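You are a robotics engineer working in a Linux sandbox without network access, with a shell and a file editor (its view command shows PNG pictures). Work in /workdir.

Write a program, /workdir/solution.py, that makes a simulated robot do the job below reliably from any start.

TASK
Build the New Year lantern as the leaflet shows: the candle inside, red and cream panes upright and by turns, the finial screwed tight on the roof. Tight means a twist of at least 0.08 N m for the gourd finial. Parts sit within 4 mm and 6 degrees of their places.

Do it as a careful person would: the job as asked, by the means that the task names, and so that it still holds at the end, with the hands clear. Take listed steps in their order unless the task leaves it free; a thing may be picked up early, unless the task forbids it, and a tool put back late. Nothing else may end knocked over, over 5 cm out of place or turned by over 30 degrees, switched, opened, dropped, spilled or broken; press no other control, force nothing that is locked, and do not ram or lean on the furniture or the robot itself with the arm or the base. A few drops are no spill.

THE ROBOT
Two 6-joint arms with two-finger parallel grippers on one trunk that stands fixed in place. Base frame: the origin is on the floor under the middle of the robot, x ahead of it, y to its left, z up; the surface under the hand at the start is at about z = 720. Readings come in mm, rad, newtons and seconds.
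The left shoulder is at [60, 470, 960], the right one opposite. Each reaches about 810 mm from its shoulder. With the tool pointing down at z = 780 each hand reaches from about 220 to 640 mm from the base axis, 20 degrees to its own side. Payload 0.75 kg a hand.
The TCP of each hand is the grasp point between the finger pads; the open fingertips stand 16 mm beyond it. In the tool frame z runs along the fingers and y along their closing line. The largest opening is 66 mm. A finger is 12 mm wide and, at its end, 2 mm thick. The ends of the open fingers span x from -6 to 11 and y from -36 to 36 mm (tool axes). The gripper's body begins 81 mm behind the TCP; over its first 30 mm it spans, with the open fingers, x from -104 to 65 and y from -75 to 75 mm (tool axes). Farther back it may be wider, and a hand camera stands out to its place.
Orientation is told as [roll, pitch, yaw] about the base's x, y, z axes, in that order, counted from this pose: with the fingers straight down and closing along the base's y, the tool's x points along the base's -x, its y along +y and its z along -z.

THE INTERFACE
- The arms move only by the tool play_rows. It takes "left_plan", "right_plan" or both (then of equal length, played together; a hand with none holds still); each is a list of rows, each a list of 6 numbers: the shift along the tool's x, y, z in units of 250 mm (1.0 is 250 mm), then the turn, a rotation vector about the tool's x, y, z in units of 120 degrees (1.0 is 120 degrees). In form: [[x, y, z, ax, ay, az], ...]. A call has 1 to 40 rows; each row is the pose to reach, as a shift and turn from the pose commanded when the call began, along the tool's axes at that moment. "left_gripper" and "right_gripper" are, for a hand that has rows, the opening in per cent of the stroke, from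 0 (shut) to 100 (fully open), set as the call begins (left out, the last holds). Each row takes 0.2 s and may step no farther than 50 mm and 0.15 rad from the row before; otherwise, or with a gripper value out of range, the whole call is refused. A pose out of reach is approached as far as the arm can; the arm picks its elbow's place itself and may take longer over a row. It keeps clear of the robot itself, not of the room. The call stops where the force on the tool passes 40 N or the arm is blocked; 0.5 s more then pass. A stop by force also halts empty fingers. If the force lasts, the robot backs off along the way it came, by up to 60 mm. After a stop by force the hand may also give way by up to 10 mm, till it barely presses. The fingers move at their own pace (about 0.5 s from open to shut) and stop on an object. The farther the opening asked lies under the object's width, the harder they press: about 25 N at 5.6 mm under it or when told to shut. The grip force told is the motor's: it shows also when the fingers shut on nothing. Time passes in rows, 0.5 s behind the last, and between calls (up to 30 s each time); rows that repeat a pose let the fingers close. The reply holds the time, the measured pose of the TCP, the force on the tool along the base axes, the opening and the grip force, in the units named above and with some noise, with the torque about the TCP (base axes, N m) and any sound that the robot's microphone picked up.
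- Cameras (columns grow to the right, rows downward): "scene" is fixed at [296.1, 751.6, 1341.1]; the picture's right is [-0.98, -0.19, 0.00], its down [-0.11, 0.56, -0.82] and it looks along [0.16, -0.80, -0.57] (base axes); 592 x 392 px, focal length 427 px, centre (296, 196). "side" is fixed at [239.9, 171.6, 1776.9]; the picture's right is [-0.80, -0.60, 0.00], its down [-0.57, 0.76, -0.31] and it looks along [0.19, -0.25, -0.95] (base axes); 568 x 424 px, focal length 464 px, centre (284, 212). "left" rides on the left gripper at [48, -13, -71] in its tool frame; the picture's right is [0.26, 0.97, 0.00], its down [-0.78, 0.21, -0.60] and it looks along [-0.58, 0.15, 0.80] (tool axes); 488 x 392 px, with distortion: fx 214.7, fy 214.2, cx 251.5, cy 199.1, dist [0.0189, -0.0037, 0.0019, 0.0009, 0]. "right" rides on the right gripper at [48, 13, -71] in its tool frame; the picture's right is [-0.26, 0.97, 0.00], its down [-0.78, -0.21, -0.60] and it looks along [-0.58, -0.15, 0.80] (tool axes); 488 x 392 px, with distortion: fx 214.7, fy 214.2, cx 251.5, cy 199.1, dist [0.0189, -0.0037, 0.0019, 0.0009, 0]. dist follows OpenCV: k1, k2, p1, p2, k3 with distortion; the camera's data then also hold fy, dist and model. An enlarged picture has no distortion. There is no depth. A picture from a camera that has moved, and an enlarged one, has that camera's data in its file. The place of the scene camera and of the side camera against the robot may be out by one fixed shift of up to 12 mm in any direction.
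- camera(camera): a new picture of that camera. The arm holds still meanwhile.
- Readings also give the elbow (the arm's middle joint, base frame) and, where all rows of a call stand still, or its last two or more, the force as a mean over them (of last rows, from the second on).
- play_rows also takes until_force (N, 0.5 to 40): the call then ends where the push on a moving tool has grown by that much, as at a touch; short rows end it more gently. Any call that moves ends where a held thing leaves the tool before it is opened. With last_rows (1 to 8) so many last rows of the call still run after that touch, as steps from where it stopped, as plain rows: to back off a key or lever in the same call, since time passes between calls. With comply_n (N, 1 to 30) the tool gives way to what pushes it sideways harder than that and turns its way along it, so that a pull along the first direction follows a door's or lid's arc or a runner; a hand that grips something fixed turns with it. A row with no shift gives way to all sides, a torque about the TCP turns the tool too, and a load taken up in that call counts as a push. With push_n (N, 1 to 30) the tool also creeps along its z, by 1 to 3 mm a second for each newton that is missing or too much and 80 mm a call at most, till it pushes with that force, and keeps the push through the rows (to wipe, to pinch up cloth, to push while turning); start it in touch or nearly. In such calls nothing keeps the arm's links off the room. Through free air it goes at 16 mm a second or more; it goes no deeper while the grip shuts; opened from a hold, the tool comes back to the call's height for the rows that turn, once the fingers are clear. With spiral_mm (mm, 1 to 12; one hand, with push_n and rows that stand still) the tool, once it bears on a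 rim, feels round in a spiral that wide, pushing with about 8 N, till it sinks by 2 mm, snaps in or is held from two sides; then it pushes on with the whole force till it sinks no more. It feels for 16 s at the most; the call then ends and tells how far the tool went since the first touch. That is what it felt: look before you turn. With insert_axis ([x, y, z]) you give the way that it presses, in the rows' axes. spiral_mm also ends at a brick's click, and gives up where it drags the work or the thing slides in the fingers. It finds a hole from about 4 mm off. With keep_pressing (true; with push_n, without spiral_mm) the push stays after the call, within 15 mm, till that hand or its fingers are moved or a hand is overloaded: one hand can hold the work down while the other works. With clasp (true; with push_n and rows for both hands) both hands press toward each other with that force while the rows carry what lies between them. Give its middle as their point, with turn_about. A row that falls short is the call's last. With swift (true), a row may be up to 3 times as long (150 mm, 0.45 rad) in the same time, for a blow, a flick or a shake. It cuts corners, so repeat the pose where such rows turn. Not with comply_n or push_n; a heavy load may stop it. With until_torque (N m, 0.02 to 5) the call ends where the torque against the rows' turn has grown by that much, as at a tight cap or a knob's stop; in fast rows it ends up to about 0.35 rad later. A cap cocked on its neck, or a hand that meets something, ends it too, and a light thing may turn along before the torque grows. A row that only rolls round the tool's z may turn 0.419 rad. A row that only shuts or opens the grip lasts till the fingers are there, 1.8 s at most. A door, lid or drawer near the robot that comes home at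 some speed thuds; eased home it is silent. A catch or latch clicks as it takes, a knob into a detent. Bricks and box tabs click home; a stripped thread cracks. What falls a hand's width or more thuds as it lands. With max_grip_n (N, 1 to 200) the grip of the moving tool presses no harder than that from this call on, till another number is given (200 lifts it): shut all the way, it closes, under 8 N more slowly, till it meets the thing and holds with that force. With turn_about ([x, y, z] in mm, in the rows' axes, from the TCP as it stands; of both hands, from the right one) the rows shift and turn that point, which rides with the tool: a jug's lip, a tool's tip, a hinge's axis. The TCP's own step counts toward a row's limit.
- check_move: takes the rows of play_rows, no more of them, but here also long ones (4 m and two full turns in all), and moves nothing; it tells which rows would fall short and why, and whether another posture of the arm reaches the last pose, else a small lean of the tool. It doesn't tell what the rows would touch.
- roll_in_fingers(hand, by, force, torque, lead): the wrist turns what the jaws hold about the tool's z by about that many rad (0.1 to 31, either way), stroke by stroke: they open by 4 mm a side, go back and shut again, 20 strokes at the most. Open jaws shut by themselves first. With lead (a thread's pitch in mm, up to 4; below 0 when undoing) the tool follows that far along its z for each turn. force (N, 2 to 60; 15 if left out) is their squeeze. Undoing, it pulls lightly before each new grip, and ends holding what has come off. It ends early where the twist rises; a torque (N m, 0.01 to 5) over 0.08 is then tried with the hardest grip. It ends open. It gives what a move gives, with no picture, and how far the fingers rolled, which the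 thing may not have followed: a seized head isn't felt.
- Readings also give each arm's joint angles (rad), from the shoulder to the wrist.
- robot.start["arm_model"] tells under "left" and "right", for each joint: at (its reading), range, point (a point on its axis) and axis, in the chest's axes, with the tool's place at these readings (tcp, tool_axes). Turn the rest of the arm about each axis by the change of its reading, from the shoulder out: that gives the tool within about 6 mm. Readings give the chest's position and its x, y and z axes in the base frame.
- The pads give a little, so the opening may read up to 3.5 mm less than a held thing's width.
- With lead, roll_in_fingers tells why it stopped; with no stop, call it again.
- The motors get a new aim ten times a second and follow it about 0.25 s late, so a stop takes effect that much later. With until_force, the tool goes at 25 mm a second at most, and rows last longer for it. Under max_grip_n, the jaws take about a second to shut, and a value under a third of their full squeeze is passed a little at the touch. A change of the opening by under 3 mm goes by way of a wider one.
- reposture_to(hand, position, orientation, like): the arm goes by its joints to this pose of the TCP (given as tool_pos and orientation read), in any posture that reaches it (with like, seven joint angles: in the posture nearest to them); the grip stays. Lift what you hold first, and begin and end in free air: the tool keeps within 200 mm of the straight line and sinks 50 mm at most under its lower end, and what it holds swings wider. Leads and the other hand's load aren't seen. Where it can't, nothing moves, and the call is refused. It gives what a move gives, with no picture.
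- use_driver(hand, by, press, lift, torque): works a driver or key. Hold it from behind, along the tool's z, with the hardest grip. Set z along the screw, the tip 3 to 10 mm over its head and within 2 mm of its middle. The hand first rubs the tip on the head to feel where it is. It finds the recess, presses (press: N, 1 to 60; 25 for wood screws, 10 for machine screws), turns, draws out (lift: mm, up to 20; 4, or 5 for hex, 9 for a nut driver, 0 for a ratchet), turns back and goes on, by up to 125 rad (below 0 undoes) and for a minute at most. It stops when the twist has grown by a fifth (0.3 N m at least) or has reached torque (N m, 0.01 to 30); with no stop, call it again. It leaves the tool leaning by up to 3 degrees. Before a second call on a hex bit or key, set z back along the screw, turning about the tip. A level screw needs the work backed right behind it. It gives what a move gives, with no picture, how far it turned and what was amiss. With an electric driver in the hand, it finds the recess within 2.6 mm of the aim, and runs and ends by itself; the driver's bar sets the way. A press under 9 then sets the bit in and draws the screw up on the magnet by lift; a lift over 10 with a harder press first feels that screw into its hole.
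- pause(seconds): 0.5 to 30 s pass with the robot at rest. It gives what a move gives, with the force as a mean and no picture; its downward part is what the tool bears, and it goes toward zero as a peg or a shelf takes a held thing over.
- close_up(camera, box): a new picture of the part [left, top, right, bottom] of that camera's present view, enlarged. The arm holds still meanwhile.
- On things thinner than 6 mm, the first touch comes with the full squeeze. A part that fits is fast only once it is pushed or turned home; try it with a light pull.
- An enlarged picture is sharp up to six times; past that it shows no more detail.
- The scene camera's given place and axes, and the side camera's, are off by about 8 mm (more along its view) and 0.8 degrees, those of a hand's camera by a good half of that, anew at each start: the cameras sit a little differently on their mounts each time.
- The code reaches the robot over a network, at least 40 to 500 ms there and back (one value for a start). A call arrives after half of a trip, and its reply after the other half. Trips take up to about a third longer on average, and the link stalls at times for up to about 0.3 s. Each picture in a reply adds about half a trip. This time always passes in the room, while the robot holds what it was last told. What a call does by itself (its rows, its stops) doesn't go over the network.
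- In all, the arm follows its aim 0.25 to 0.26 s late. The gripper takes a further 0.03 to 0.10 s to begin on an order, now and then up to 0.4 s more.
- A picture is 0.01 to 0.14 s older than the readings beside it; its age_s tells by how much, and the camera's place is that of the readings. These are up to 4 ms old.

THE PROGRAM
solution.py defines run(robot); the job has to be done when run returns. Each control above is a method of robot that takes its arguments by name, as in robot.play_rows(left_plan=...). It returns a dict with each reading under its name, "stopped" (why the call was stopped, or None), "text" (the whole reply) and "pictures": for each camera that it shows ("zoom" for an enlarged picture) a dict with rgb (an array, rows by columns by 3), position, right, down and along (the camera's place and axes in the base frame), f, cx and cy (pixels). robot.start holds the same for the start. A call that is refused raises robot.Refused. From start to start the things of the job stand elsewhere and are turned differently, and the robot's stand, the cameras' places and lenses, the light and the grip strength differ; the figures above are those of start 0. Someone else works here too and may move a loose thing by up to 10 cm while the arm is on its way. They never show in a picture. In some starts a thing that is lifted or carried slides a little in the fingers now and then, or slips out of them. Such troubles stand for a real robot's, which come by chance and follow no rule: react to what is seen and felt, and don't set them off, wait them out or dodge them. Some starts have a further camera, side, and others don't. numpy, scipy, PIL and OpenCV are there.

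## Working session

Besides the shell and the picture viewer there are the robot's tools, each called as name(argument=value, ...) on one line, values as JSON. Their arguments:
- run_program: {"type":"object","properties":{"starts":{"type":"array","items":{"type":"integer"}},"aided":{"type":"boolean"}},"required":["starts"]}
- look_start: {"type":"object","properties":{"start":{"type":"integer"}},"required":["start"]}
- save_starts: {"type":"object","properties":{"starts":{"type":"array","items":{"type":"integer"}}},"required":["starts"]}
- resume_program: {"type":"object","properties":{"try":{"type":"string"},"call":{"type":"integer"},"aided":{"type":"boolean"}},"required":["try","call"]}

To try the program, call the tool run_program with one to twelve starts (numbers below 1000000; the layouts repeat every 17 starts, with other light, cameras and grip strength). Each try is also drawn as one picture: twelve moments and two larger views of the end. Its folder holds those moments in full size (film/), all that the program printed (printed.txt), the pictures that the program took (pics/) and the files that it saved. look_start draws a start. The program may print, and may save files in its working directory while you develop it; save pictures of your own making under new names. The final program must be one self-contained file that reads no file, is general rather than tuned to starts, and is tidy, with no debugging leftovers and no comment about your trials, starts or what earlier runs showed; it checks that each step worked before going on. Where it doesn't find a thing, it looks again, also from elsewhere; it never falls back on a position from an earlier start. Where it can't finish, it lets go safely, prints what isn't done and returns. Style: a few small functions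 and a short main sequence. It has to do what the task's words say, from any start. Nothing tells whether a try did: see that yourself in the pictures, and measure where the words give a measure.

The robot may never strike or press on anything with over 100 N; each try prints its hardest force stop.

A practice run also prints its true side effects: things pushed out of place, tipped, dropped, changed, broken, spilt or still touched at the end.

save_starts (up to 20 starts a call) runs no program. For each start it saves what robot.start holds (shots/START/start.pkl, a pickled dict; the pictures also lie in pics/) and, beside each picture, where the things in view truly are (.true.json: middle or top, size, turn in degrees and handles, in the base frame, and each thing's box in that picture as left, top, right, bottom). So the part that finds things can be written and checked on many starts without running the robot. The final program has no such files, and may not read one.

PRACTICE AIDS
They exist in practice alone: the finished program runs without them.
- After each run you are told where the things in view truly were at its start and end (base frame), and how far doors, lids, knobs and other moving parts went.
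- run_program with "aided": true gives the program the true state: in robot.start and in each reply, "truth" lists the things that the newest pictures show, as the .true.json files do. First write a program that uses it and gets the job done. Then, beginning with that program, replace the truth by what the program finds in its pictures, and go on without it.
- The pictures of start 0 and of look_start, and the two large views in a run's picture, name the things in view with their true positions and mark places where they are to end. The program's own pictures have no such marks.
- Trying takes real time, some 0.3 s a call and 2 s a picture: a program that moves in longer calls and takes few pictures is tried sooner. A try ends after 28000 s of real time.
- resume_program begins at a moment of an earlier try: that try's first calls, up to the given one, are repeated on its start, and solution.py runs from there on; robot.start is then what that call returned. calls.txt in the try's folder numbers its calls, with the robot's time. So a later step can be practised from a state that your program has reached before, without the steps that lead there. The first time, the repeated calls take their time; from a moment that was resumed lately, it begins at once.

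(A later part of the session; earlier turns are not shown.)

```bash
cd /workdir; cat src/h_job.py src/i_run.py
```

```text
# ---------------------------------------------------------------- taking and setting down

LOOKOUTS = {'base': [(450, 0, 740), (330, 0, 740)],
            'candle': [(590, 300, 730), (540, 200, 730), (620, 400, 730)],
            'post': [(450, 290, 790), (450, 210, 790), (450, 390, 790)],
            'red pane': [(470, -315, 780), (470, -240, 780), (470, -400, 780)],
            'roof': [(600, -340, 750), (620, -220, 750)],
            'finial': [(660, 220, 730), (660, 100, 730), (680, 340, 730), (430, 0, 730)]}
LOOKOUTS.update({'crown': LOOKOUTS['candle'], 'cream pane': LOOKOUTS['red pane']})
Plan = namedtuple('Plan', 'cost arm grasp goal')


def clear_of(thing, G):
    """How far to rise from grasp G till the fingertips are well over the thing."""
    return thing.shape.cloud[:, 2].max() + 25 - apply(G, PAD)[2]


def all_ways(spot, turns=1):
    """Poses at a spot, turned every way that differs for a thing that looks alike so many times in a turn."""
    return [pose(spot) @ turned(yaw * DEG) for yaw in range(0, 360 // turns, 15)]


class Hands(Cell):
    """Takes things and sets them in, steering by what the cameras see."""

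    def find(self, arm, kinds, points=()):
        """Looks round, from one direction after another, till no thing of these kinds is missing."""
        for tilt, turn in (25, 0), (25, 30), (25, -30), (8, 0):
            for point in [*points, *LOOKOUTS[kinds[0].name]]:
                if self.missing(*kinds) and self.view(arm, np.array(point, float), 340, tilt, turn):
                    for sought in [[FINIAL], [FALLEN]] if kinds[0].name == 'finial' else [kinds]:
                        self.search(arm, sought)
        if self.missing(*kinds):
            raise Trouble('the %s was not found' % self.missing(*kinds)[0].kind.name)

    def find_again(self, arm, thing):
        """Looks for a thing that is not where it was expected."""
        thing.found = False
        self.find(arm, [thing.kind], [(*thing.pose[:2, 3], TABLE + 30)])

    def spot(self, arm, thing):
        """Whether a look finds a thing where it was last seen, or a little off; if not, it is sought."""
        for amount, askew in (1, thing.kind.askew / 2), (5, 3 * bool(thing.rack)):
            thing.blur(doubt([amount, amount, 0.2], [askew, askew, amount * (thing.kind.turns < ROUND)]))
            if self.look(arm, thing):
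                return True
        self.find_again(arm, thing)
        return False

    def attempt(self, action, arm, thing, *details):
        """Tells whether an action with a thing worked; finds the thing again if it slips out."""
        try:
            return action(arm, thing, *details)
        except Slipped:
            arm.held = None
            thing.hang(None)
            self.find_again(arm, thing)
            return False

    def persist(self, action, arm, thing, *details):
        if not any(self.attempt(action, arm, thing, *details) for _ in range(7)):
            raise Trouble('the %s could not be put in its place' % thing.kind.name)

    def settle(self, arm, target, near, tries=4, free=True):
        """Brings the hand, or what it holds, near a pose, going by the readings."""
        moving = arm.held or arm.hand
        for attempt in range(tries):
            if within(target, moving.pose, near * (1 + attempt / 8)) or arm.glide(target @ inv(moving.pose) @ arm.pose, free=free):
                break

    def steer(self, arm, host, target, watch, near):
        """Settles and looks by turns, till a look confirms the pose in the host's axes."""
        for attempt in range(5):
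            self.settle(arm, host.pose @ target, near * (1 + attempt / 8 if attempt else 3))
            if not watch():
                return False
            if within(host.pose @ target, (arm.held or arm.hand).pose, near * (1.2 + attempt / 6)):
                return True
        return False

    def plan_grasp(self, arm, thing, grasps, goals, rise):
        """The easiest grasp, in the thing's axes, that also lets it be set down at one of the goals."""
        best, opening = Plan(np.inf, arm, None, None), thing.kind.opening
        for G in grasps:
            ways = [S @ G for S in thing.alike()]
            camera_low = max(TABLE + 60 - (thing.pose @ G @ arm.camera.T)[2, 3], 0) / 15
            cost, i = self.choose(arm, [thing.pose @ way for way in ways], 50, opening, thing, extra=camera_low)
            if cost < best.cost:
                ends = [goal @ way for goal in goals for way in ways]
                more, j = self.choose(arm, ends, rise, opening, thing)
                if cost + more < best.cost:
                    best = Plan(cost + more, arm, ways[i], ends[j] @ inv(ways[i]))
        return best

    def take(self, arm, thing, plan, lift=45.0):
        """Tells whether the thing hangs in the fingers; if not, they are open and clear of it."""
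        if plan.cost == np.inf:
            raise Trouble('the %s is out of reach' % thing.kind.name)
        self.travel(arm, thing.pose @ raised(plan.grasp, clear_of(thing, plan.grasp)), thing.kind.opening)
        if not self.spot(arm, thing):
            return False
        if self.steer(arm, thing, plan.grasp, lambda: self.look(arm, thing), doubt([1.5, 1.0, 1.5], 1.5)):
            arm.grip(0)
            if any(abs(arm.width + 1 - width) < 3 for width in thing.kind.widths) and self.lift(arm, thing, plan.grasp, lift):
                return True
        self.let_go(arm, thing)
        thing.blur(doubt([3, 3, 1.5], [2, 2, 3 * (thing.kind.turns < ROUND)]))
        return False

    def lift(self, arm, thing, G, height):
        """Lifts the thing between the shut fingers and sees how it lies in them."""
        if thing.parent is None:
            thing.origin = thing.pose
        thing.put(arm.hand, inv(G), doubt(0.15, 0.2))
        arm.held, thing.rack = thing, None
        self.loosen(arm, 1.5)
        arm.glide(raised(arm.pose, height))
        if self.see_held(arm):
            return True
        arm.glide(raised(arm.pose, -height), free=False)
        return False

    def see_held(self, arm):
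        """Whether a look finds the held thing, also if it has slid far."""
        if self.look(arm, arm.held):
            return True
        self.loosen(arm, 6)
        return bool(self.look(arm, arm.held))

    def let_go(self, arm, thing):
        if arm.held:
            arm.held = None
            thing.hang(None)
        arm.grip(thing.kind.opening)
        arm.glide(raised(arm.pose, clear_of(thing, inv(thing.pose) @ arm.pose)))

    def set_down(self, arm, place):
        thing = arm.held
        arm.glide(raised(place, -1.5) @ inv(thing.T), 4, free=False)
        self.let_go(arm, thing)
        thing.expect(place, 3, 2 * (thing.kind.turns < ROUND))

    def put_back(self, arm):
        """Returns the held thing to where it was taken."""
        thing = arm.held
        self.travel(arm, raised(thing.origin, 45) @ inv(thing.T))
        self.see_held(arm)
        self.settle(arm, raised(thing.origin, 25), doubt([0.8, 0.8, 3], 1.0))
        self.set_down(arm, thing.origin)
        thing.rack = thing.kind.rack

    def plan_shift(self, arm, thing, grasps, spot, extra):
        """The easiest way to stand a thing at another spot on the table."""
        plan = self.plan_grasp(arm, thing, grasps, all_ways((*spot[:2], TABLE), thing.kind.turns), 40)
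        return plan._replace(cost=plan.cost + extra)

    def stand(self, arm, thing):
        """Sets the held thing down where it hangs, and sees that it stands there."""
        self.see_held(arm)
        self.set_down(arm, pose((*thing.pose[:2, 3], TABLE)) @ turned(heading(thing.pose[:, 0])))
        self.view(arm, thing.pose[:3, 3], 280)
        self.spot(arm, thing)

    def slide(self, arm, thing, plan):
        """Moves a thing in a straight line, just over the table."""
        if self.take(arm, thing, plan, 3):
            arm.glide(raised(plan.goal, 3) @ inv(thing.T), 16)
            self.stand(arm, thing)

    def carry(self, arm, thing, plan):
        if self.take(arm, thing, plan, 90):
            self.travel(arm, raised(plan.goal, 40) @ inv(thing.T))
            if thing.kind is FALLEN and lean(plan.goal @ LYING) < DEG:
                thing.kind = FINIAL
                thing.put(arm.hand, thing.T @ LYING, doubt(1.0, 2.0))
            self.stand(arm, thing)

    def watch(self, arm, host, in_doubt=False):
        """Finds the held thing and its host with both cameras; in doubt, the other hand's goes first."""
        for again in in_doubt, True, True:
            eyes = [self.other(arm), arm] if again else [arm, self.other(arm)]
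            seen = [t for eye in eyes for t in self.look(eye, arm.held, host, wide=eye is not arm)]
            if arm.held not in seen:
                self.loosen(arm, 5)
            elif host not in seen:
                self.base.blur(doubt([6, 6, 0], [0, 0, 3]))
            else:
                return True
        raise Trouble('the %s is not where it should be' % (host if arm.held in seen else arm.held).kind.name)

    def bring(self, arm, host, seat):
        """Carries the held thing to just over its seat; gives the seat, turned as suits the arm."""
        thing, (depth, _, rise) = arm.held, WAY_IN[arm.held.kind.name]
        seats = [seat @ S for S in thing.alike()]
        _, i = self.choose(arm, [host.pose @ S @ inv(thing.T) for S in seats], rise, thing.kind.opening)
        if i is None:
            raise Trouble('the place for the %s is out of reach' % thing.kind.name)
        self.travel(arm, host.pose @ raised(seats[i], rise) @ inv(thing.T))
        self.watch(arm, host)
        if rise > depth + 15:
            self.settle(arm, host.pose @ raised(seats[i], rise - 3), doubt([2.0, 2.0, 5], 1.5))
            arm.glide(host.pose @ raised(seats[i], depth + 10) @ inv(thing.T))
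        return seats[i]

    def set_in(self, arm, host, seat):
        """Lowers the held thing into its seat, till it stands on the floor of it."""
        depth, slack, _ = WAY_IN[arm.held.kind.name]
        for _ in range(4):
            self.steer(arm, host, raised(seat, depth + 4), lambda: self.watch(arm, host), doubt([slack / 2] * 2 + [2.5], 1.0))
            if self.lower(arm, host, seat, depth):
                return self.settle(arm, host.pose @ raised(seat, -1), doubt([1.2, 1.2, 2], 1.5), 2, free=False)
            arm.glide(host.pose @ raised(seat, depth + 12) @ inv(arm.held.T))
            self.loosen(arm, 2)
            host.blur(doubt([0.5, 0.5, 0], [0, 0, 0.3]))
            self.watch(arm, host, in_doubt=True)
        raise Trouble('the %s does not go in' % arm.held.kind.name)

    def lower(self, arm, host, seat, depth):
        """Goes down in stages for as long as the held thing follows; tells whether it got home."""
        for height in [depth - 7] * (depth > 10) + [-1]:
            arm.glide(host.pose @ raised(seat, height) @ inv(arm.held.T), 4, free=False)
            if between(host.pose @ seat, arm.held.pose)[2] > max(height, 0) + 3.5:
                return False
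        return True

    def inspect(self, arm, thing, host, amount=1):
        """Whether either camera finds a thing in its seat, allowing for this amount of doubt."""
        thing.put(host, thing.seat, amount * doubt([0.7, 0.7, 1.0], [1.5, 1.5, 0.7]))
        self.base.blur(doubt([0.3, 0.3, 0], [0, 0, 0.2]))
        return thing in self.look(arm, thing, host) + self.look(self.other(arm), thing, host, wide=True)

    def seated(self, arm, thing, host):
        return any(self.inspect(arm, thing, host, amount) and thing.sits() for amount in (1, 4))

    def slip_off(self, arm, pane):
        """Draws the barely open fingers up from a pane's top, which leaves it upright in its wide slot."""
        arm.grip(7)
        arm.glide(raised(arm.pose, clear_of(pane, pane.grasp)), 4)
        arm.grip(28)

    def straighten(self, arm, pane):
        """For as long as the pane under the hand is seen to lean, takes it by the top again."""
        for _ in range(6):
            seen = self.inspect(arm, pane, self.base)
            foot, slant = between(pane.seat, pane.T)[[0, 4]]
            if not seen or abs(slant) < min(0.7 + 0.15 * pane.tries, 1.4) * DEG:
                return
            over_foot, pane.tries = self.base.pose @ pane.seat @ pose(foot * X) @ pane.grasp, pane.tries + 1
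            arm.glide(over_foot, 6)
            self.settle(arm, over_foot, doubt([3, 0.4, 3], 1.0), 2, free=False)
            self.slip_off(arm, pane)

    def leave(self, arm, thing, host, seat):
        """Lets go of a thing in its seat; tells whether it is seen to sit well there."""
        arm.held, thing.seat, thing.grasp, thing.tries = None, seat, inv(thing.T), thing.tries + 1
        thing.hang(host)
        if thing in self.all(RED, CREAM):
            self.slip_off(arm, thing)
            self.straighten(arm, thing)
        else:
            self.let_go(arm, thing)
        return self.seated(arm, thing, host)


# ---------------------------------------------------------------- the steps

SITE = pose((290, -72, TABLE))   # where both arms reach all round the lantern
STROKE = 2.7                     # how far the wrist may roll either way
HOME = 69.9                      # the finial's height in the roof's axes when it is screwed down
TIGHT = 0.11                     # N m, beyond the wrist's own friction


class Job(Hands):
    def __init__(self, robot):
        super().__init__(robot)
        self.base, self.candle, self.crown, self.roof, self.finial = self.all(BASE, CANDLE, CROWN, ROOF, FINIAL)

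    def get_ready(self):
        """Calibrates each hand on its fingers and on the base, and finds the parts."""
        for arm in self.arms:
            arm.anchor()
            self.look_at_fingers(arm)
        for arm in self.right, self.left:
            self.travel(arm, self.home(arm))
        trays = {self.right: [[RED, CREAM], [ROOF]], self.left: [[POST], [CANDLE, CROWN]]}
        for arm in self.right, self.left:
            self.travel(arm, arm.radial(np.array([300, 160 * arm.sign, 1000.0]), 22 * DEG))
            self.look(arm, self.base) if self.base.found else self.search(arm, [BASE])
            self.find(arm, [BASE])
            for distance, tilt, turn in (330, 45, -25), (300, 20, 30):
                self.view(arm, self.base.pose[:3, 3], distance, tilt, turn)
                self.look(arm, self.base)
            for kinds in trays[arm]:
                self.find(arm, kinds)
            self.withdraw()

    def strain_on_way(self, plan):
        if plan.cost == np.inf:
            return np.inf
        return max(strain(q) for q in plan.arm.line(self.base.pose @ plan.grasp, plan.goal @ plan.grasp))

    def draw_base_near(self):
        """Slides the base to the site; from far out, in stages and with the nearer arm."""
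        for _ in range(8):
            if apart(self.base.pose, SITE) < 15:
                return
            self.withdraw()
            start, way = self.base.pose[:3, 3], (SITE - self.base.pose)[:3, 3]
            plans = [self.plan_shift(arm, self.base, BASE.grasps, start + share * way, 6 * (1 - share) + (arm is self.left))
                     for arm in self.arms for share in (1, 0.6, 0.35, 0.2)]
            plan = min(plans, key=lambda plan: plan.cost + 0.2 * self.strain_on_way(plan))
            self.attempt(self.slide, plan.arm, self.base, plan)
        raise Trouble('the base could not be drawn near')

    def observe(self, arm, height, distance=360, tilt=48):
        if not self.view(arm, self.base.pose[:3, 3] + height * Z, distance, tilt):
            raise Trouble('there is no place to watch from')

    def fit_in(self, arm, thing, host, seat):
        rise = WAY_IN[thing.kind.name].rise
        if not thing.done and self.take(arm, thing, self.plan_grasp(arm, thing, thing.kind.grasps, [host.pose @ seat], rise)):
            place = self.bring(arm, host, seat)
            self.set_in(arm, host, place)
            thing.done = self.leave(arm, thing, host, place)
        return thing.done

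    def fill(self, arm, kind, seats):
        """Fits the parts of a kind into the base: the seats far from the arm first, and the parts near the base."""
        for seat in sorted(seats, key=lambda seat: -apart(self.base.pose @ seat, arm.shoulder)):
            there = [t for t in self.all(kind) if apart(t.pose, self.base.pose @ seat) < 15]
            waiting = sorted((t for t in self.all(kind) if not t.done), key=lambda t: 2 * t.pose[0, 3] + abs(t.pose[1, 3]))
            self.persist(self.fit_in, arm, (there + waiting)[0], self.base, seat)

    def put_candle(self):
        self.observe(self.right, 40)
        self.persist(self.fit_in, self.left, self.candle, self.base, pose(20.2 * Z))

    def put_posts(self):
        self.fill(self.left, POST, [turned(k * SIXTH) @ pose((SOCKET, 0, 21)) for k in range(6)])

    def put_panes(self):
        self.observe(self.left, 70, 400)
        slots = [turned((k + 0.5) * SIXTH) @ pose((SLOT, 0, 20)) for k in range(6)]
        self.fill(self.right, RED, slots[::2])
        self.fill(self.right, CREAM, slots[1::2])
        for pane in sorted(self.all(RED, CREAM), key=lambda pane: heading(pane.seat[:, 3])):
            self.check_pane(self.right, pane)

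    def check_pane(self, arm, pane):
        """Looks at a pane once more, for it may tip over when another is set in."""
        self.travel(arm, self.base.pose @ pane.seat @ raised(pane.grasp, clear_of(pane, pane.grasp)), 28)
        self.straighten(arm, pane)
        pane.done = self.seated(arm, pane, self.base)
        if not pane.done:
            raise Trouble('a pane does not stand straight')

    def put_crown(self):
        self.observe(self.right, 80, 380, 40)
        self.persist(self.fit_in, self.left, self.crown, self.base, pose(148 * Z))

    def put_roof(self):
        self.observe(self.left, 150)
        self.persist(self.fit_in, self.right, self.roof, self.crown, pose(9 * Z))

    def from_above(self, spot):
        """How hard it is for the right hand to take the finial from straight above at a spot."""
        return self.choose(self.right, [T @ FROM_ABOVE[0] for T in all_ways(spot)], 50, FINIAL.opening, self.finial)[0]

    def plan_fetch(self, spots):
        plans = [self.plan_shift(arm, self.finial, grasps, spot, extra + self.from_above(spot))
                 for arm, grasps, extra in ((self.left, FINIAL.grasps, 0), (self.left, BY_THE_KNOB, 2), (self.right, FINIAL.grasps, 1))
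                 for spot in spots]
        return min(plans, key=lambda plan: plan.cost)

    def plan_rescue(self, spots):
        """A way to stand the fallen finial up at a spot or, failing that, to lay it there the better for that."""
        places = [T for spot in sorted(spots, key=self.from_above)[:6] for T in all_ways(spot)]
        handy = [T for T in places for arm in self.arms
                 if self.choose(arm, [T @ G for G in TO_STAND_UP], 50, FALLEN.opening, self.finial)[0] < 1.5]
        for grasps, goals in (TO_STAND_UP, [T @ inv(LYING) for T in places]), (FALLEN.grasps, handy), (ANYHOW, places):
            plan = min((self.plan_grasp(arm, self.finial, grasps, goals, 40) for arm in self.arms), key=lambda plan: plan.cost)
            if plan.cost < np.inf:
                break
        return plan

    def fetch_finial(self):
        """Brings the finial to where the right hand can take it from straight above."""
        self.travel(self.right, self.home(self.right))
        self.find(self.left, [FINIAL])
        spots = [self.base.pose[:3, 3] + spin(a * DEG * Z) @ (r * X) for r in (168, 183) for a in (-14, -7, 0, 7)]
        for _ in range(10):
            self.withdraw()
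            if self.finial.kind is FINIAL and self.from_above(self.finial.pose[:3, 3]) < 4:
                return
            plan = self.plan_fetch(spots) if self.finial.kind is FINIAL else self.plan_rescue(spots)
            self.attempt(self.carry, plan.arm, self.finial, plan)
        raise Trouble('the finial could not be fetched')

    def start_finial(self, arm, finial):
        """Sets the finial on the stud and gives it its first turn."""
        self.fetch_finial()
        self.observe(self.left, 200)
        seat = pose(77 * Z)
        if not self.take(arm, finial, self.plan_grasp(arm, finial, FROM_ABOVE, [self.roof.pose @ seat], 20)):
            return False
        seat = self.bring(arm, self.roof, seat)
        self.steer(arm, self.roof, raised(seat, 7), lambda: self.watch(arm, self.roof), doubt([0.6, 0.6, 2], 0.7))
        arm.glide(self.roof.pose @ raised(seat, -1) @ inv(finial.T), 3, free=False)
        arm.held = None
        finial.put(self.roof, raised(seat, -1), doubt([0.5, 0.5, 1.5], 1.0))
        arm.bear(8)
        arm.roll(0.7, 0.1)
        arm.bear(0)
        return self.finial_height(arm) < seat[2, 3]

    def finial_height(self, arm):
        """Opens the fingers and sees how high the finial sits on the roof."""
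        arm.grip(36)
        for amount in 1, 3, 8:
            self.finial.blur(doubt([0.2, 0.2, 1], [0.3, 0.3, 0]))
            self.roof.blur(doubt([0.3, 0.3, 0.1], [0.1, 0.1, 1.5]))
            self.base.blur(amount * doubt([0.7, 0.7, 0], [0, 0, 1.5]))
            seen = self.look(self.other(arm), self.finial, self.roof, self.crown, wide=True) + self.look(arm, self.finial, self.roof)
            if self.finial in seen and self.roof in seen:
                return self.finial.T[2, 3]
        arm.glide(raised(arm.pose, 50))
        raise Slipped('the finial is not on the roof')

    def wind_back(self, arm, height):
        """Turns the open hand back for a new stroke and centres it on the finial, the pads this high on it."""
        arm.roll(-STROKE - arm.links.read[5])
        turn = turned(heading((inv(self.roof.pose) @ arm.pose)[:3, 1]) - np.pi / 2)
        G = grasp((-PAD[0], 0, self.finial.T[2, 3] + height), 0)
        self.settle(arm, self.roof.pose @ turn @ G, doubt([0.8, 0.8, 1.5], 0.7))

    def run_down(self, arm):
        """A quick stroke, which leaves the finial loose."""
        arm.grip(0)
        arm.bear(10)
        arm.roll(STROKE - arm.links.read[5], until_torque=0.1)
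        return False

    def tighten(self, arm, force):
        """A slow stroke that feels for the seat and goes on there in steps; tells whether the finial got tight."""
        idle = np.mean([arm.twist() for _ in range(4)][1:])
        arm.grip(0)
        arm.bear(0.8 * force)
        if not any(arm.roll(1.6, 0.08, until_torque=0.06) for _ in range(3)):
            return False
        arm.bear(force)
        twists = [arm.twist(), arm.twist()]
        while len(twists) < 10 and np.mean(twists[-2:]) < idle + TIGHT:
            twists.append(arm.twist())
        return np.mean(twists[-2:]) >= idle + TIGHT

    def screw_down(self, arm, finial):
        """Turns the finial till it is tight, bearing down on its shoulder so that the posts do not twist into the panes.

        If the fingers slip on the knob, the last strokes take it by the body.
        """
        for height, force in 11 * [(31, 25)] + 4 * [(13, 8)]:
            self.wind_back(arm, height)
            tight = self.tighten(arm, force) if finial.T[2, 3] < HOME + 1.6 else self.run_down(arm)
            arm.bear(0)
            tight = self.finial_height(arm) < HOME + 0.8 and tight
            if tight:
                break
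        self.let_go(arm, finial)
        return tight

    def put_finial(self):
        if self.finial.parent is not self.roof:
            self.persist(self.start_finial, self.right, self.finial)
        if not self.attempt(self.screw_down, self.right, self.finial):
            raise Trouble('the finial does not get tight')
        if not (self.roof.sits() and self.crown.sits()):
            raise Trouble('the roof has shifted')

    def carry_out(self, step):
        """Tells whether a step worked; if not, it says why and empties the hands."""
        try:
            step()
            return True
        except (Trouble, self.robot.Refused) as trouble:
            print('%s: %s' % (step.__name__, trouble))
        for arm in (arm for arm in self.arms if arm.held):
            thing = arm.held
            try:
                self.put_back(arm)
            except (Trouble, self.robot.Refused):
                arm.held = None
                thing.hang(None)
                arm.glide(raised(arm.pose, TABLE - thing.pose[2, 3]), until_force=15)
                self.let_go(arm, thing)
        return False


def run(robot):
    job = Job(robot)
    steps = [job.get_ready, job.draw_base_near, job.put_candle, job.fetch_finial, job.put_posts, job.put_panes,
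             job.put_crown, job.put_roof, job.put_finial]
    while steps and (job.carry_out(steps[0]) or job.carry_out(steps[0])):
        steps.pop(0)
    job.carry_out(job.withdraw)
    print('Not done: ' + ', '.join(step.__name__ for step in steps) if steps else 'The lantern is built.')
```

```bash
cd /workdir; cat src/f_look.py src/g_moves.py
```

```text
# ---------------------------------------------------------------- the things of the job

def grasp(point, tilt, yaw=0.0):
    """The tool's pose in a thing's axes, with the pads at this point; angles in degrees."""
    return pose(point) @ turned(yaw * DEG) @ turned(np.pi - tilt * DEG, Y) @ pose(-PAD)


# turns: how many turns about its axis look alike; skin: points that show its tint; floor: how high over
# the table it waits; askew: by how many degrees it may lean there; rack: what hides its foot there;
# widths: what the shut fingers may measure on it.
Kind = namedtuple('Kind', 'name shape turns tint skin floor askew rack widths opening grasps')
ROUND = 24
RACK = solid_shape(block([-10, 10], [-28, 28], [-5, 15.5]))
TRUNK = solid_shape(block([40, 180], [-420, 420], [TABLE, 838]))
BASE = Kind('base', base_shape(), 6, 'red', circle(38, 19, 12), 0, 0.2, None, [13.8], 28,
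            [grasp((x, y, 30), tilt) for y in (-SLOT, SLOT) for x, tilt in ((5, 25), (5, 35), (0, 43), (-7, 48))])
CANDLE = Kind('candle', candle_shape(), ROUND, 'pale', lathe([(10, 25), (10, 45)], 4), 5, 0.4, None, [38], 58,
              [grasp((0, 0, 40), tilt) for tilt in (20, 30)])
POST = Kind('post', post_shape(), ROUND, 'red', block([0], [0], range(40, 130, 15)), 6, 0.6, RACK, [11], 25,
            [grasp((0, 0, 113), tilt) for tilt in (25, 30)])
RED = Kind('red pane', pane_shape(True), 2, 'red', block([0], [-17, 17], [75, 90, 105]), 5, 2.5, RACK, [5], 22,
           [grasp((0, 0, 106), tilt, 90) for tilt in (0, 12, -12, 25, -25)])
CREAM = RED._replace(name='cream pane', shape=pane_shape(False), tint='pale')
CROWN = Kind('crown', crown_shape(), 6, 'red', circle(63, 9, 12), 13, 4, None, [11.8], 28,
             [grasp((4, y, 10), tilt) for y in (-SLOT, SLOT) for tilt in (22, 30)])
ROOF = Kind('roof', roof_shape(), 6, 'red', circle(40, 28, 12), 5, 1, None, [23.4], 40,
            [grasp((0, 0, 63), tilt, yaw) for tilt in (5, 15, 22) for yaw in (0, 20, 40)])
FINIAL = Kind('finial', finial_shape(pose()), ROUND, 'gold', lathe([(5, 6), (5, 16)], 4), 3, 0.5, None, [24.6, 15], 42,
              [grasp((0, 0, 11), tilt) for tilt in (30, 38, 44, 49)])
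LYING = pose((-10, 0, 12.3)) @ turned(np.pi / 2, Y)   # the finial over a spot on which it lies on its side
FALLEN = Kind('finial', finial_shape(LYING), 1, 'gold', block([-4, 4], [-4, 4], [8, 16]), 1, 1, None, [24.6, 38.6], 50,
              [grasp((0, 0, 13), tilt, way) for tilt in (0, 25, 38, 49) for way in (0, 180)])
# depth: how deep a kind's seat is; slack: from how far off it finds it; rise: from how high it comes down.
Way = namedtuple('Way', 'depth slack rise')
WAY_IN = {'candle': Way(7, 1.6, 22), 'post': Way(17, 1.8, 32), 'red pane': Way(18, 1.6, 156), 'cream pane': Way(18, 1.6, 156),
          'crown': Way(17, 2.5, 32), 'roof': Way(9, 2.0, 24), 'finial': Way(4, 1.2, 19)}
BY_THE_KNOB = [grasp((0, 0, 31), tilt) for tilt in range(46, 59, 3)]   # the finial where it stands far out
TO_STAND_UP = [grasp((0, 0, 13), 50, 180), grasp((0, 0, 13), -40)]   # the fallen finial, from the side of its knob
ANYHOW = [grasp((9.3 * (way % 180 > 0), 0, 13), tilt, way + yaw)   # the fallen finial, also askew or by its ends
          for tilt in (25, 38, 49) for way in range(0, 360, 90) for yaw in (0, 15, -15)]
FROM_ABOVE = [grasp((-PAD[0], 0, 10), 0)]   # the finial on the axis about which the wrist rolls


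class Thing(Frame):
    def __init__(self, known, kind):
        super().__init__(known, None, pose(), doubt(0, 0))
        self.kind, self.found, self.rack = kind, False, None
        self.origin, self.seat, self.grasp, self.tries, self.done = None, None, None, 0, False

    @property
    def shape(self):
        return self.kind.shape

    def expect(self, T, shift, turn):
        """Sets it standing about there."""
        askew = self.kind.askew
        self.put(None, T, doubt([shift, shift, 1.0 if self.kind is BASE else 3.0], [askew, askew, turn]))

    def sits(self):
        """Whether it sits straight, its foot and middle near their places; a further try may be less exact."""
        points, turn = [0 * Z, self.shape.ball[0][2] * Z], between(self.seat, self.T)[3:]
        off = apply(self.T, points) - apply(self.seat, points)
        off[off[:, 2] < 0, 2] /= 3   # it cannot truly lie deeper than its seat
        near = np.linalg.norm(off, axis=1).max() < min(2.4 + 0.4 * self.tries, 4.0)
        return near and length(turn * [1, 1, self.kind.turns < ROUND]) < 5 * DEG

    def alike(self):
        return [turned(k * 2 * np.pi / self.kind.turns) for k in range(self.kind.turns)]


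def model_noise(shape, T):
    """How far a fit may be off for the model's own errors: most along the line of sight."""
    middle, size = shape.ball
    sight = inv(T)[:3, 3] - middle
    A = adjoint(pose(middle)) * doubt(0.12, 8 / size)
    depth = np.r_[sight * 0.22 / size, 0, 0, 0]
    return A @ A.T + np.outer(depth, depth)


class Scene:
    """The arms and the things, and what the hand cameras tell of them."""
    GOOD = 0.45

    def __init__(self, robot):
        self.robot, self.known = robot, Filter()
        self.left, self.right = self.arms = [Arm(robot, self.known, side) for side in ('left', 'right')]
        kinds = [BASE, CANDLE] + 6 * [POST] + 3 * [RED] + 3 * [CREAM] + [CROWN, ROOF, FINIAL]
        self.things = [Thing(self.known, kind) for kind in kinds]

    def all(self, *kinds):
        return [thing for thing in self.things if thing.kind.name in [kind.name for kind in kinds]]

    def other(self, arm):
        return self.right if arm is self.left else self.left

    def blockers(self, arm, thing=None):
        """What may hide a thing from this arm's camera, in the camera's axes."""
        eye, other = inv(arm.camera.pose), self.other(arm)
        bodies = [(arm.shape(case=False), arm.pose, 0.8), (other.shape(), other.pose, 2.0), (TRUNK, pose(), 2.0)]
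        bodies += [(t.shape, t.pose, 0.3) for t in self.things if t.found and t is not thing]
        bodies += [(thing.rack, thing.pose, 0.0)] if thing and thing.rack else []
        return [(shape, eye @ T, grow) for shape, T, grow in bodies]

    def zoom(self, arm, *things):
        """An enlarged picture of where the things are expected; None if that is out of view."""
        corners, full = [], np.array([488, 392])
        for thing in things:
            T, _, spread = self.known.relate(arm.camera, thing)
            points = apply(T, thing.shape.cloud)
            uv = [251, 199] + 216 * points[:, :2] / np.maximum(points[:, 2:], 1)
            uv = uv[((uv > 0) & (uv < full)).all(1)]
            stray = np.sqrt(np.trace(spread[:3, :3]) + np.trace(spread[3:, 3:]) * thing.shape.ball[1] ** 2)
            margin = 6 + 216 * stray / np.linalg.norm(points, axis=1).mean()
            corners += [uv.min(0) - margin, uv.max(0) + margin] if len(uv) > 10 else []
        if not corners:
            return None
        low, high = np.clip([np.min(corners, 0), np.max(corners, 0)], 0, full)
        size = full * max(((high - low) / full).max(), 0.2)
        corner = np.clip((low + high - size) / 2, 0, full - size)
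        return arm.picture(np.r_[corner, corner + size])

    def measure(self, arm, view, thing, least=GOOD):
        """Fits the thing in a picture and, if that fits well, learns from it. Gives the score."""
        T, _, spread = self.known.relate(arm.camera, thing)
        noise = model_noise(thing.shape, T)
        found, score, info = track(view, thing.shape, T, spread + noise, self.blockers(arm, thing))
        if score >= least:
            self.known.correct(arm.camera, thing, found, info, noise)
        return score

    def look(self, arm, thing, *beside, wide=False):
        """Lists which are seen, of a thing and those beside it; wide makes room for them in the picture."""
        view = self.zoom(arm, thing, *beside[:wide * len(beside)])
        return [t for t in (*beside, thing) if view and self.measure(arm, view, t) >= self.GOOD]

    def look_at_fingers(self, arm):
        """Finds how the camera sits on the hand."""
        view, noise = arm.picture(), np.diag(doubt(0.2, 0.3) ** 2)
        T, _, spread = self.known.relate(arm.camera, arm.hand)
        found, score, info = track(view, arm.shape(case=False), T, spread + noise, ())
        if score >= self.GOOD:
            self.known.correct(arm.camera, arm.hand, found, info, noise)
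        return score >= self.GOOD

    def guesses(self, arm, view, kind):
        """Poses on the table where the picture has a kind's tint and outline, the likeliest first."""
        eye, blockers, best = inv(arm.camera.pose), self.blockers(arm), []
        grid = np.mgrid[190:850:2.5, -560:560:2.5, :1].reshape(3, -1).T + (TABLE + kind.floor) * Z
        grid = grid[view.shows(apply(eye, grid + kind.shape.ball[0])) & (apply(eye, grid)[:, 2] < 600)]
        grid = grid[view.tint(kind.tint, apply(eye, grid[:, None] + kind.skin)).mean(1) > 0.5]
        yaws = {ROUND: [0], 6: range(0, 60, 5), 2: [0], 1: range(0, 360, 15)}[kind.turns]
        patch = (grid[:, :2] // 35) @ [1000, 1]
        for spots in (grid[patch == p] for p in np.unique(patch)):
            scored = []
            for T in (pose(spots.mean(0)) @ turned(yaw * DEG) for yaw in yaws):
                hiding = blockers + ([(kind.rack, eye @ T, 0.0)] if kind.rack else [])
                line = Outline(view, kind.shape, eye @ T, hiding, 1 + len(kind.shape.rows) // 300)
                if line.amount > kind.shape.ball[1] * 1.3:
                    steps = np.c_[apply(inv(T), spots), 0 * spots]
                    scores = sweep(view, line, eye @ T, steps, 2 if kind.shape.ball[1] > 85 else 1)
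                    scored.append((scores.max(), T @ nudge(steps[scores.argmax()])))
            best += sorted(scored, key=lambda guess: -guess[0])[:1]
        return sorted(best, key=lambda guess: -guess[0])

    def confirm(self, arm, kind, T):
        """Looks closely whether a missing thing of this kind stands about there, and takes it in if so."""
        thing = self.missing(kind)[0]
        thing.kind, thing.rack = kind, kind.rack
        thing.put(arm.camera, inv(arm.camera.pose) @ T, doubt([4, 4, 2], [thing.kind.askew + 0.4] * 2 + [3]))
        view = self.zoom(arm, thing)
        if view is None:
            return False
        start, _, spread = self.known.relate(arm.camera, thing)
        start, score, _ = track(view, thing.shape, start, spread, self.blockers(arm, thing))
        if score < self.GOOD or view.tint(thing.kind.tint, apply(start, thing.kind.skin)).mean() < 0.5:
            return False
        thing.expect(T, 40, 20 * (thing.kind.turns < ROUND))
        T, _, spread = self.known.relate(arm.camera, thing)
        noise = model_noise(thing.shape, start)
        found, score, info = fit(view, thing.shape, start, T, spread + noise, self.blockers(arm, thing))
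        twin = any(t.found and apart(t.pose, arm.camera.pose @ found) < 20 for t in self.things if t.parent is None)
        thing.found = score >= self.GOOD + 0.05 and not twin
        if thing.found:
            self.known.correct(arm.camera, thing, found, info, noise)
        return thing.found

    def taken(self, arm, kind, T):
        """Whether things already found stand there, or in front of it."""
        skin, eye = apply(T, kind.skin), arm.camera.pose[:3, 3]
        hidden = np.zeros(len(skin), bool)
        for t in (t for t in self.things if t.found):
            hidden |= t.shape.hides(apply(inv(t.pose), skin), apply(inv(t.pose), eye), 2.0)
        return hidden.mean() > 0.45

    def search(self, arm, kinds):
        """Looks for the missing things of these kinds from where the hand is, near ones first."""
        if not self.missing(*kinds):
            return
        view, eye, misses = arm.picture(), arm.camera.pose[:3, 3], 0
        guesses = [(score - length(T[:3, 3] - eye) / 400, kind, T) for kind in kinds if self.missing(kind)
                   for score, T in self.guesses(arm, view, kind) if score > 0.35]
        for _, kind, T in sorted(guesses, key=lambda guess: -guess[0]):
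            if misses < 4 and self.missing(kind) and not self.taken(arm, kind, T):
                misses += not self.confirm(arm, kind, T)

    def missing(self, *kinds):
        return [thing for thing in self.all(*kinds) if not thing.found]


# ---------------------------------------------------------------- getting about

LIMB = solid_shape(lathe([(40, -20), (40, FORE)], 8))


class Cell(Scene):
    """Moves the arms so that they keep clear of the things and of each other."""

    def bodies(self, arm, T, opening=None):
        q = arm.joints(T)
        forearm = arm.links.stand.T @ pose(forward(q)[2][2], spin(q[0] * Z) @ spin((q[1] + q[2]) * Y))
        return [(arm.shape(opening), T), (LIMB, forearm)]

    def gaps(self, arm, T, opening=None, ignore=None, loaded=False):
        """How far the arm at T keeps from each obstacle; loaded counts in what it holds, and the table."""
        other = self.other(arm)
        own = self.bodies(arm, T, opening) + ([(arm.held.shape, T @ arm.held.T)] if loaded and arm.held else [])
        rest = [(t.shape, t.pose, 0) for t in self.things if t.found and t is not arm.held and t is not ignore]
        rest += [(shape, P, 15) for shape, P in self.bodies(other, other.pose)] + [(TRUNK, pose(), 8)]
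        gaps = [min(shape.gap(obstacle, inv(S) @ P) for shape, S in own) - margin for obstacle, P, margin in rest]
        return np.array(gaps + [apply(S, shape.cloud)[:, 2].min() - TABLE - 20 for shape, S in own if loaded])

    def choose(self, arm, poses, rise=0.0, opening=None, ignore=None, room=15.0, extra=0.0):
        """The cost and index of the easiest of these tool poses that keeps clear, also when raised."""
        costs = [max(arm.strain(T), arm.strain(raised(T, rise))) for T in poses]
        costs, best = np.array(costs) + extra, (np.inf, None)
        for i in np.argsort(costs):
            if costs[i] >= best[0]:
                break
            gap = min(self.gaps(arm, raised(poses[i], height), opening, ignore).min() for height in {0, rise / 2, rise})
            cost = costs[i] + 1.5 * max(1 - gap / room, 0)
            if gap > room / 8 and cost < best[0]:
                best = cost, i
        return best

    def home(self, arm):
        return arm.radial(np.array([300, 380 * arm.sign, 1030.0]), 25 * DEG)

    def routes(self, arm, A, B):
        top, home = max(A[2, 3], B[2, 3]), self.home(arm)
        yield arm.arc(A, B)
        for via in [], [home]:
            for rise in 0, 35, 70, 110, 160:
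                vias = [raised(A, top + rise - A[2, 3])] + via + [raised(B, top + rise - B[2, 3])]
                for k in 0, -1:
                    while arm.strain(vias[k]) > 2.0 and vias[k][2, 3] > (A, B)[k][2, 3] + 10:
                        vias[k] = raised(vias[k], -10)
                legs = [arm.arc(a, b) for a, b in zip(vias, vias[1:])]
                yield arm.line(A, vias[0]) + sum(legs, []) + arm.line(vias[-1], B)

    def room_on(self, arm, path, opening, wanted, least):
        """The least room on a path: 1 if the gaps are as wanted, 0 if they only just do. It gives up under least."""
        needed = np.minimum(wanted - 3, 2)
        room, last, stride = np.inf, arm.pose, 6
        for T in (arm.tool(q) for a, b in zip(path, path[1:]) for q in np.linspace(a, b, 7)[1:]):
            gone = between(last, T)
            if room > least and length(gone[:3]) + 150 * length(gone[3:]) > stride:
                gaps = self.gaps(arm, T, opening, loaded=True)
                room, last, stride = min(room, *(gaps - needed) / (wanted - needed)), T, max(gaps.min() - 14, 5)
        return room

    def route(self, arm, B, opening):
        """The first route to B that has room, or the roomiest."""
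        A, best = arm.pose, (-np.inf, None)
        wide = max(arm.width, opening or 0)
        wanted = np.min([self.gaps(arm, T, wide, loaded=True) for T in (A, B)], 0).clip(max=20) - 3
        for path in self.routes(arm, A, B):
            best = max(best, (self.room_on(arm, path, wide, wanted, best[0]), path), key=lambda route: route[0])
            if best[0] >= 1:
                break
        if best[0] < 0:
            raise Trouble('no free way for the %s arm' % arm.side)
        return best[1]

    def travel(self, arm, B, opening=None):
        """Goes to B through free air; after a stop it rises a little and sets out anew."""
        for _ in range(3):
            stopped = arm.follow(self.route(arm, B, opening), opening)
            if arm.held:
                self.loosen(arm, 2)
            if not stopped:
                return
            arm.glide(raised(arm.pose, 25))
        raise Trouble('the %s arm was stopped on its way' % arm.side)

    def withdraw(self):
        for arm in self.arms:
            if not within(self.home(arm), arm.pose, doubt(20, 6)):
                self.travel(arm, self.home(arm))

    def loosen(self, arm, amount):
        """Allows for a held thing having slid in the fingers."""
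        arm.held.blur(amount * doubt([1.0, 0.12, 1.0], [0.25, 1.5, 0.4]), pose(PAD))

    def vantage(self, arm, point, distance, tilt=30, turn=0):
        """The tool's pose that shows a point just beyond the fingertips; angles in degrees."""
        T = arm.radial(point, tilt * DEG, turn * DEG)
        return T @ pose(-apply(arm.camera.T, distance * unit(np.array([0, -0.45, 1]))))

    def view(self, arm, point, distance, tilt=30, turn=0, room=30.0):
        """Goes to look at a point, as nearly as it can from this distance and direction; tells whether it could."""
        ways = [(d, t, a) for d in (0, 30, 60, 100) for t in (0, -12, 12, 24) for a in (0, -20, 20, -40, 40)]
        poses = [self.vantage(arm, point, distance + d, tilt + t, turn + a) for d, t, a in ways]
        _, i = self.choose(arm, poses, 0, 66, room=room, extra=np.abs(ways) @ [0.006, 0.015, 0.01])
        if i is not None:
            self.travel(arm, poses[i], 66)
        return i is not None
```

```bash
cd /workdir; cat src/e_arm.py src/d_world.py
```

```text
# ---------------------------------------------------------------- the arms

UPPER, FORE, HAND = 305.9, 300.0, 200.0
DOWN = turned(np.pi, Y)


def forward(q):
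    """The tool's pose in the shoulder's axes, and each joint's axis and a point on it."""
    R, point, axes, points = np.eye(3), np.zeros(3), [], []
    for angle, axis, link in zip(q, (Z, Y, Y, Z, Y, Z), (0, UPPER, FORE, 0, HAND, 0)):
        axes.append(R @ axis)
        points.append(point)
        R = R @ spin(angle * axis)
        point = point + link * R[:, 2]
    return pose(point, R), np.array(axes), np.array(points)


def inverse(T):
    """The joint angles, elbow up, for a tool pose in the shoulder's axes."""
    wrist = T[:3, 3] - HAND * T[:3, 2]
    bend = np.arccos(np.clip((wrist @ wrist - UPPER ** 2 - FORE ** 2) / (2 * UPPER * FORE), -1, 1))
    rise = np.arctan2(length(wrist[:2]), wrist[2]) - np.arctan2(FORE * np.sin(bend), UPPER + FORE * np.cos(bend))
    M = (spin(heading(wrist) * Z) @ spin((rise + bend) * Y)).T @ T[:3, :3]
    way = 1 if M[0, 2] >= 0 else -1
    return np.array([heading(wrist), rise, bend, np.arctan2(way * M[1, 2], way * M[0, 2]),
                     way * np.arccos(np.clip(M[2, 2], -1, 1)), np.arctan2(way * M[2, 1], -way * M[2, 0])])


def strain(q):
    """0 for an easy posture, growing toward the limits of the joints, infinite beyond them."""
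    if not (q[1] < 1.41 and 0.25 < q[2] < 2.6 and abs(q[3]) < 1.3 and 0.13 < q[4] < 2.08 and abs(q[5]) < 2.7):
        return np.inf
    near_limits = np.maximum([q[1] - 1.28, 0.85 - q[2], 0.5 - q[2], 0.5 - q[4], 0.25 - q[4]], 0) @ [20, 4, 10, 2, 8]
    return near_limits + 0.2 * (abs(q[3]) + abs(q[5]))


def camera_pose(picture):
    axes = np.c_[picture['right'], picture['down'], picture['along']]
    return pose(picture['position'], Rotation.from_matrix(axes).as_matrix())


def eased(n):
    t = np.arange(1, n + 1) / n
    return t * t * (3 - 2 * t)


class Links:
    """The arm from shoulder to tool, with the errors of its joints: offsets, and sag under its weight."""

    def __init__(self, known, stand):
        self.stand, self.slot = stand, known.enrol(self, 12)
        self.errors, self.read = np.zeros(12), np.zeros(6)
        known.P[self.slot, self.slot] = np.diag(np.repeat([0.03, 0.008], 6) ** 2)

    def absorb(self, step):
        self.errors += step

    @staticmethod
    def load(q):
        T, axes, points = forward(q)
        return -np.cross(axes, apply(T, -130 * Z) - points)[:, 2] / [400, 400, 300, 70, 70, 70]

    def true(self, read):
        return read + self.errors[:6] + self.errors[6:] * self.load(read)

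    def reading(self, q):
        return q - self.errors[:6] - self.errors[6:] * self.load(q - self.errors[:6])

    def locate(self):
        (S, J), (T, axes, points) = self.stand.locate(), forward(self.true(self.read))
        joints = np.vstack([(np.cross(axes, T[:3, 3] - points) @ T[:3, :3]).T, (axes @ T[:3, :3]).T])
        J = adjoint(inv(T)) @ J
        J[:, self.slot] = np.c_[joints, joints * self.load(self.read)]
        return S @ T, J

    @property
    def pose(self):
        return self.stand.pose @ forward(self.true(self.read))[0]


class Arm:
    """Brings the true tool to a pose, leading each soft joint by what its friction holds it back."""
    SLOP = doubt(0.45, 0.12)
    HEAVY = np.array([0, 1, 1, 0, 0, 0])
    SAG, PLAY, GIVE = np.array([[0, 20.2, 7.2, 3.3, 3.3, 0], [2.3, 16.5, 6.5, 2.6, 3.5, 2.5], [0, 1.5, 1.15, 0, 0, 0]]) / 1e3

    def __init__(self, robot, known, side):
        self.robot, self.known, self.side, self.held = robot, known, side, None
        self.sign = 1 if side == 'left' else -1
        self.shoulder = pose(robot.start['chest position'] + np.array(robot.start['arm_model'][side]['point'][1]))
        self.links = Links(known, Frame(known, None, self.shoulder, doubt(1.0, 0.2)))
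        self.hand = Frame(known, self.links, pose(), self.SLOP)
        self.note(robot.start)
        self.camera = Frame(known, self.hand, inv(self.told) @ camera_pose(robot.start['pictures'][side]), doubt(4.0, 0.5))
        self.sag, self.play, self.command = self.SAG, self.PLAY, self.told

    def note(self, reply):
        """Takes in the readings; the slop wanders the more, the farther the tool has gone."""
        self.reply, self.width, before = reply, reply[self.side + '_grip_width'], self.links.pose
        turn = Rotation.from_euler('xyz', reply[self.side + '_orientation']).as_matrix()
        self.told = pose(reply[self.side + '_tool_pos'], turn) @ DOWN
        self.links.read = inverse(inv(self.shoulder) @ self.told)
        gone = between(before, self.links.pose)
        keep = np.exp(-(length(gone[:3]) + 200 * length(gone[3:])) / 250)
        self.hand.T = nudge(keep * between(pose(), self.hand.T))
        self.known.P[self.hand.slot] *= keep
        self.known.P[:, self.hand.slot] *= keep
        self.hand.blur(self.SLOP * np.sqrt(1 - keep ** 2))

    @property
    def pose(self):
        return self.hand.pose

    def joints(self, T):
        return inverse(inv(self.links.stand.T) @ T @ inv(self.hand.T))

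    def tool(self, q):
        return self.links.stand.T @ forward(q)[0] @ self.hand.T

    def strain(self, T):
        return strain(self.links.reading(self.joints(T)))

    def radial(self, point, tilt=0.0, turn=0.0):
        """The tool at a point, its fingers leaning away from the shoulder by tilt."""
        return pose(point) @ turned(heading(point - self.shoulder[:3, 3]) + turn) @ turned(np.pi - tilt, Y)

    def shape(self, opening=None, case=True):
        return gripper_shape(round(self.width if opening is None else opening), -self.sign * case)

    def anchor(self):
        """Makes the commanded pose known again, which rows count from."""
        self.command = self.shoulder @ forward(self.links.read - self.sag * Links.load(self.links.read))[0]
        angles = Rotation.from_matrix((self.command @ inv(DOWN))[:3, :3]).as_euler('xyz')
        try:
            self.note(self.robot.reposture_to(hand=self.side, position=self.command[:3, 3].tolist(), orientation=angles.tolist(),
                                              like=list(self.reply[self.side + '_joint angles'])))
        except self.robot.Refused:
            self.command = self.told

    def play_rows(self, rows, **options):
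        """Plays rows in mm and rad; tells whether the arm stopped short."""
        width, plan = self.width, (np.array(rows) / np.repeat([250, 120 * DEG], 3)).tolist()
        self.note(self.robot.play_rows(**{self.side + '_plan': plan}, **options))
        self.command, text = self.command @ nudge(rows[-1]), self.reply['text']
        stopped = bool(self.reply['stopped']) or 'hand out of reach' in text
        if stopped:
            self.anchor()
        if self.held and (self.width < 0.6 * width - 1 or 'left the tool' in text):
            raise Slipped('the %s slipped out' % self.held.kind.name)
        return stopped

    def send(self, commands, opening=None, **options):
        """Goes through these commanded poses; tells whether the arm stopped short."""
        steps, last = [], self.command
        for T in commands:
            gone = between(last, T)
            n = 1 + int(max(length(gone[:3]) / 46, length(gone[3:]) / 0.14))
            steps += [last @ nudge(gone * (i + 1) / n) for i in range(n)]
            last = T
        if opening is not None:
            options[self.side + '_gripper'] = float(np.clip(opening / 0.66, 0, 100))
        while steps:
            rows = [between(self.command, T) for T in steps[:40]]
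            rows = rows[:next((i for i, row in enumerate(rows) if length(row[3:]) > 2.8), 40)]
            if self.play_rows(rows, **options):
                return True
            steps = steps[len(rows):]
        return False

    def follow(self, path, opening=None, free=True, **options):
        """Goes through these true joint angles, one a row. In free air it learns the joints' lag.

        A joint is led while it moves and let go at the end, or it would creep on.
        """
        last, way, commands = self.links.read, np.zeros(6), []
        for q in path:
            q, load = self.links.reading(q), Links.load(q)
            moving = np.abs(q - last) > 5e-4
            way, last = np.where(moving, np.sign(q - last), way), np.where(moving, q, last)
            rest = q - self.sag * load
            commands.append(rest + way * self.play * np.where(self.HEAVY, load, 1))
        commands += [commands[-1], rest]
        stopped = self.send([self.shoulder @ forward(q)[0] for q in commands], opening, **options)
        if free and not stopped:
            miss = 0.1 * np.clip(self.links.read - q, -0.005, 0.005) * abs(way) * self.HEAVY
            self.sag = np.clip(self.sag + miss, 0.7 * self.SAG, 1.3 * self.SAG)
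            self.play = np.clip(self.play - way * miss, 0.7 * self.PLAY, 1.3 * self.PLAY)
        return stopped

    def line(self, A, B, step=25.0):
        gone = between(A, B)
        n = 2 + int(1.5 * max(length(gone[:3]), 300 * length(gone[3:])) / step)
        return [self.joints(A @ nudge(gone * t)) for t in eased(n)]

    def arc(self, A, B, step=40.0):
        a, b = self.joints(A), self.joints(B)
        n = 2 + int(1.5 * np.abs((b - a) * [550, 550, 400, 250, 300, 300]).max() / step)
        return [a + (b - a) * t for t in eased(n)]

    def glide(self, T, step=10.0, **options):
        return self.follow(self.line(self.pose, T, step), **options)

    def bear(self, force):
        """Bears straight down with about this force, by leading the shoulder and the elbow; 0 eases off."""
        q, start = self.links.read, inverse(inv(self.shoulder) @ self.command)
        lead = force * self.GIVE - self.sag + self.play * [0, force > 0, 0, 0, 0, 0]
        self.send([self.shoulder @ forward(c)[0] for c in np.linspace(start, q + lead * Links.load(q), 5)[1:]])

    def roll(self, angle, step=0.4, **options):
        """Turns the wrist alone; tells whether it stopped short."""
        turns = np.linspace(0, angle, 2 + int(abs(angle) / step))[1:]
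        return self.play_rows(np.outer(turns, [0, 0, 0, 0, 0, 1]), **options)

    def twist(self):
        """Rolls on a little; gives the mean torque that then stands against it."""
        self.roll(0.03)
        replies = [self.reply] + [self.robot.pause(seconds=0.5) for _ in range(3)]
        return -self.told[:3, 2] @ np.mean([reply[self.side + '_wrist_torque'] for reply in replies], 0)

    def grip(self, opening, **options):
        return self.send([self.command] * 3, opening, **options)

    def picture(self, box=(0, 0, 488, 392)):
        return View(self.robot.close_up(camera=self.side, box=[int(v) for v in box])['pictures']['zoom'])


# ---------------------------------------------------------------- what is known, and how well

def doubt(shift, turn):
    """Standard deviations of a pose, from mm and degrees (one number or three of each)."""
    return np.r_[np.ones(3) * shift, np.ones(3) * turn * DEG]


class Filter:
    """A Kalman filter over the small errors of all frames."""
    SIZE = 162

    def __init__(self):
        self.P, self.frames, self.used = np.zeros((self.SIZE, self.SIZE)), [], 0

    def enrol(self, frame, size):
        self.frames.append(frame)
        self.used += size
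        return slice(self.used - size, self.used)

    def relate(self, a, b):
        """Frame b's pose in a's axes, how it depends on the errors, and its covariance."""
        (Ta, Ja), (Tb, Jb) = locate(a), locate(b)
        T = inv(Ta) @ Tb
        J = Jb - adjoint(inv(T)) @ Ja
        return T, J, J @ self.P @ J.T

    def correct(self, a, b, found, info, noise):
        """Takes in that b was fitted at this pose in a's axes."""
        T, J, spread = self.relate(a, b)
        spread, gain = spread + noise, self.P @ J.T
        miss = between(T, found)
        self.absorb(gain @ np.linalg.solve(spread, miss))
        rest = between(self.relate(a, b)[0], found) - noise @ np.linalg.solve(spread, miss)
        self.absorb(gain @ np.linalg.solve(spread, rest))
        self.P -= gain @ np.linalg.solve(np.eye(6) + info @ spread, info) @ gain.T
        self.P = (self.P + self.P.T) / 2

    def absorb(self, step):
        for frame in self.frames:
            frame.absorb(step[frame.slot])


def locate(frame):
    """A frame's pose in the base frame (None is that frame itself), and how it depends on the errors."""
    return frame.locate() if frame else (pose(), np.zeros((6, Filter.SIZE)))


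class Frame:
    """A pose T in the axes of a parent frame (of the robot's base, if it has none)."""

    def __init__(self, known, parent, T, sigmas):
        self.known, self.slot = known, known.enrol(self, 6)
        self.put(parent, T, sigmas)

    def put(self, parent, T, sigmas, pivot=None):
        """Forgets all about the frame and sets it anew."""
        self.parent, self.T = parent, T
        self.known.P[self.slot] = self.known.P[:, self.slot] = 0
        self.blur(sigmas, pivot)

    def blur(self, sigmas, pivot=None):
        """Adds doubt, about the frame itself or a pivot given in the parent's axes."""
        A = adjoint(inv(self.T) @ (self.T if pivot is None else pivot)) * sigmas
        self.known.P[self.slot, self.slot] += A @ A.T

    def hang(self, parent):
        """Changes the parent and keeps what is known."""
        self.T, J, _ = self.known.relate(parent, self)
        self.parent, P = parent, self.known.P
        P[self.slot] = J @ P
        P[:, self.slot] = P @ J.T

    def absorb(self, step):
        self.T = self.T @ nudge(step)

    def locate(self):
        T, J = locate(self.parent)
        J = adjoint(inv(self.T)) @ J
        J[:, self.slot] += np.eye(6)
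        return T @ self.T, J

    @property
    def pose(self):
        return self.parent.pose @ self.T if self.parent else self.T
```

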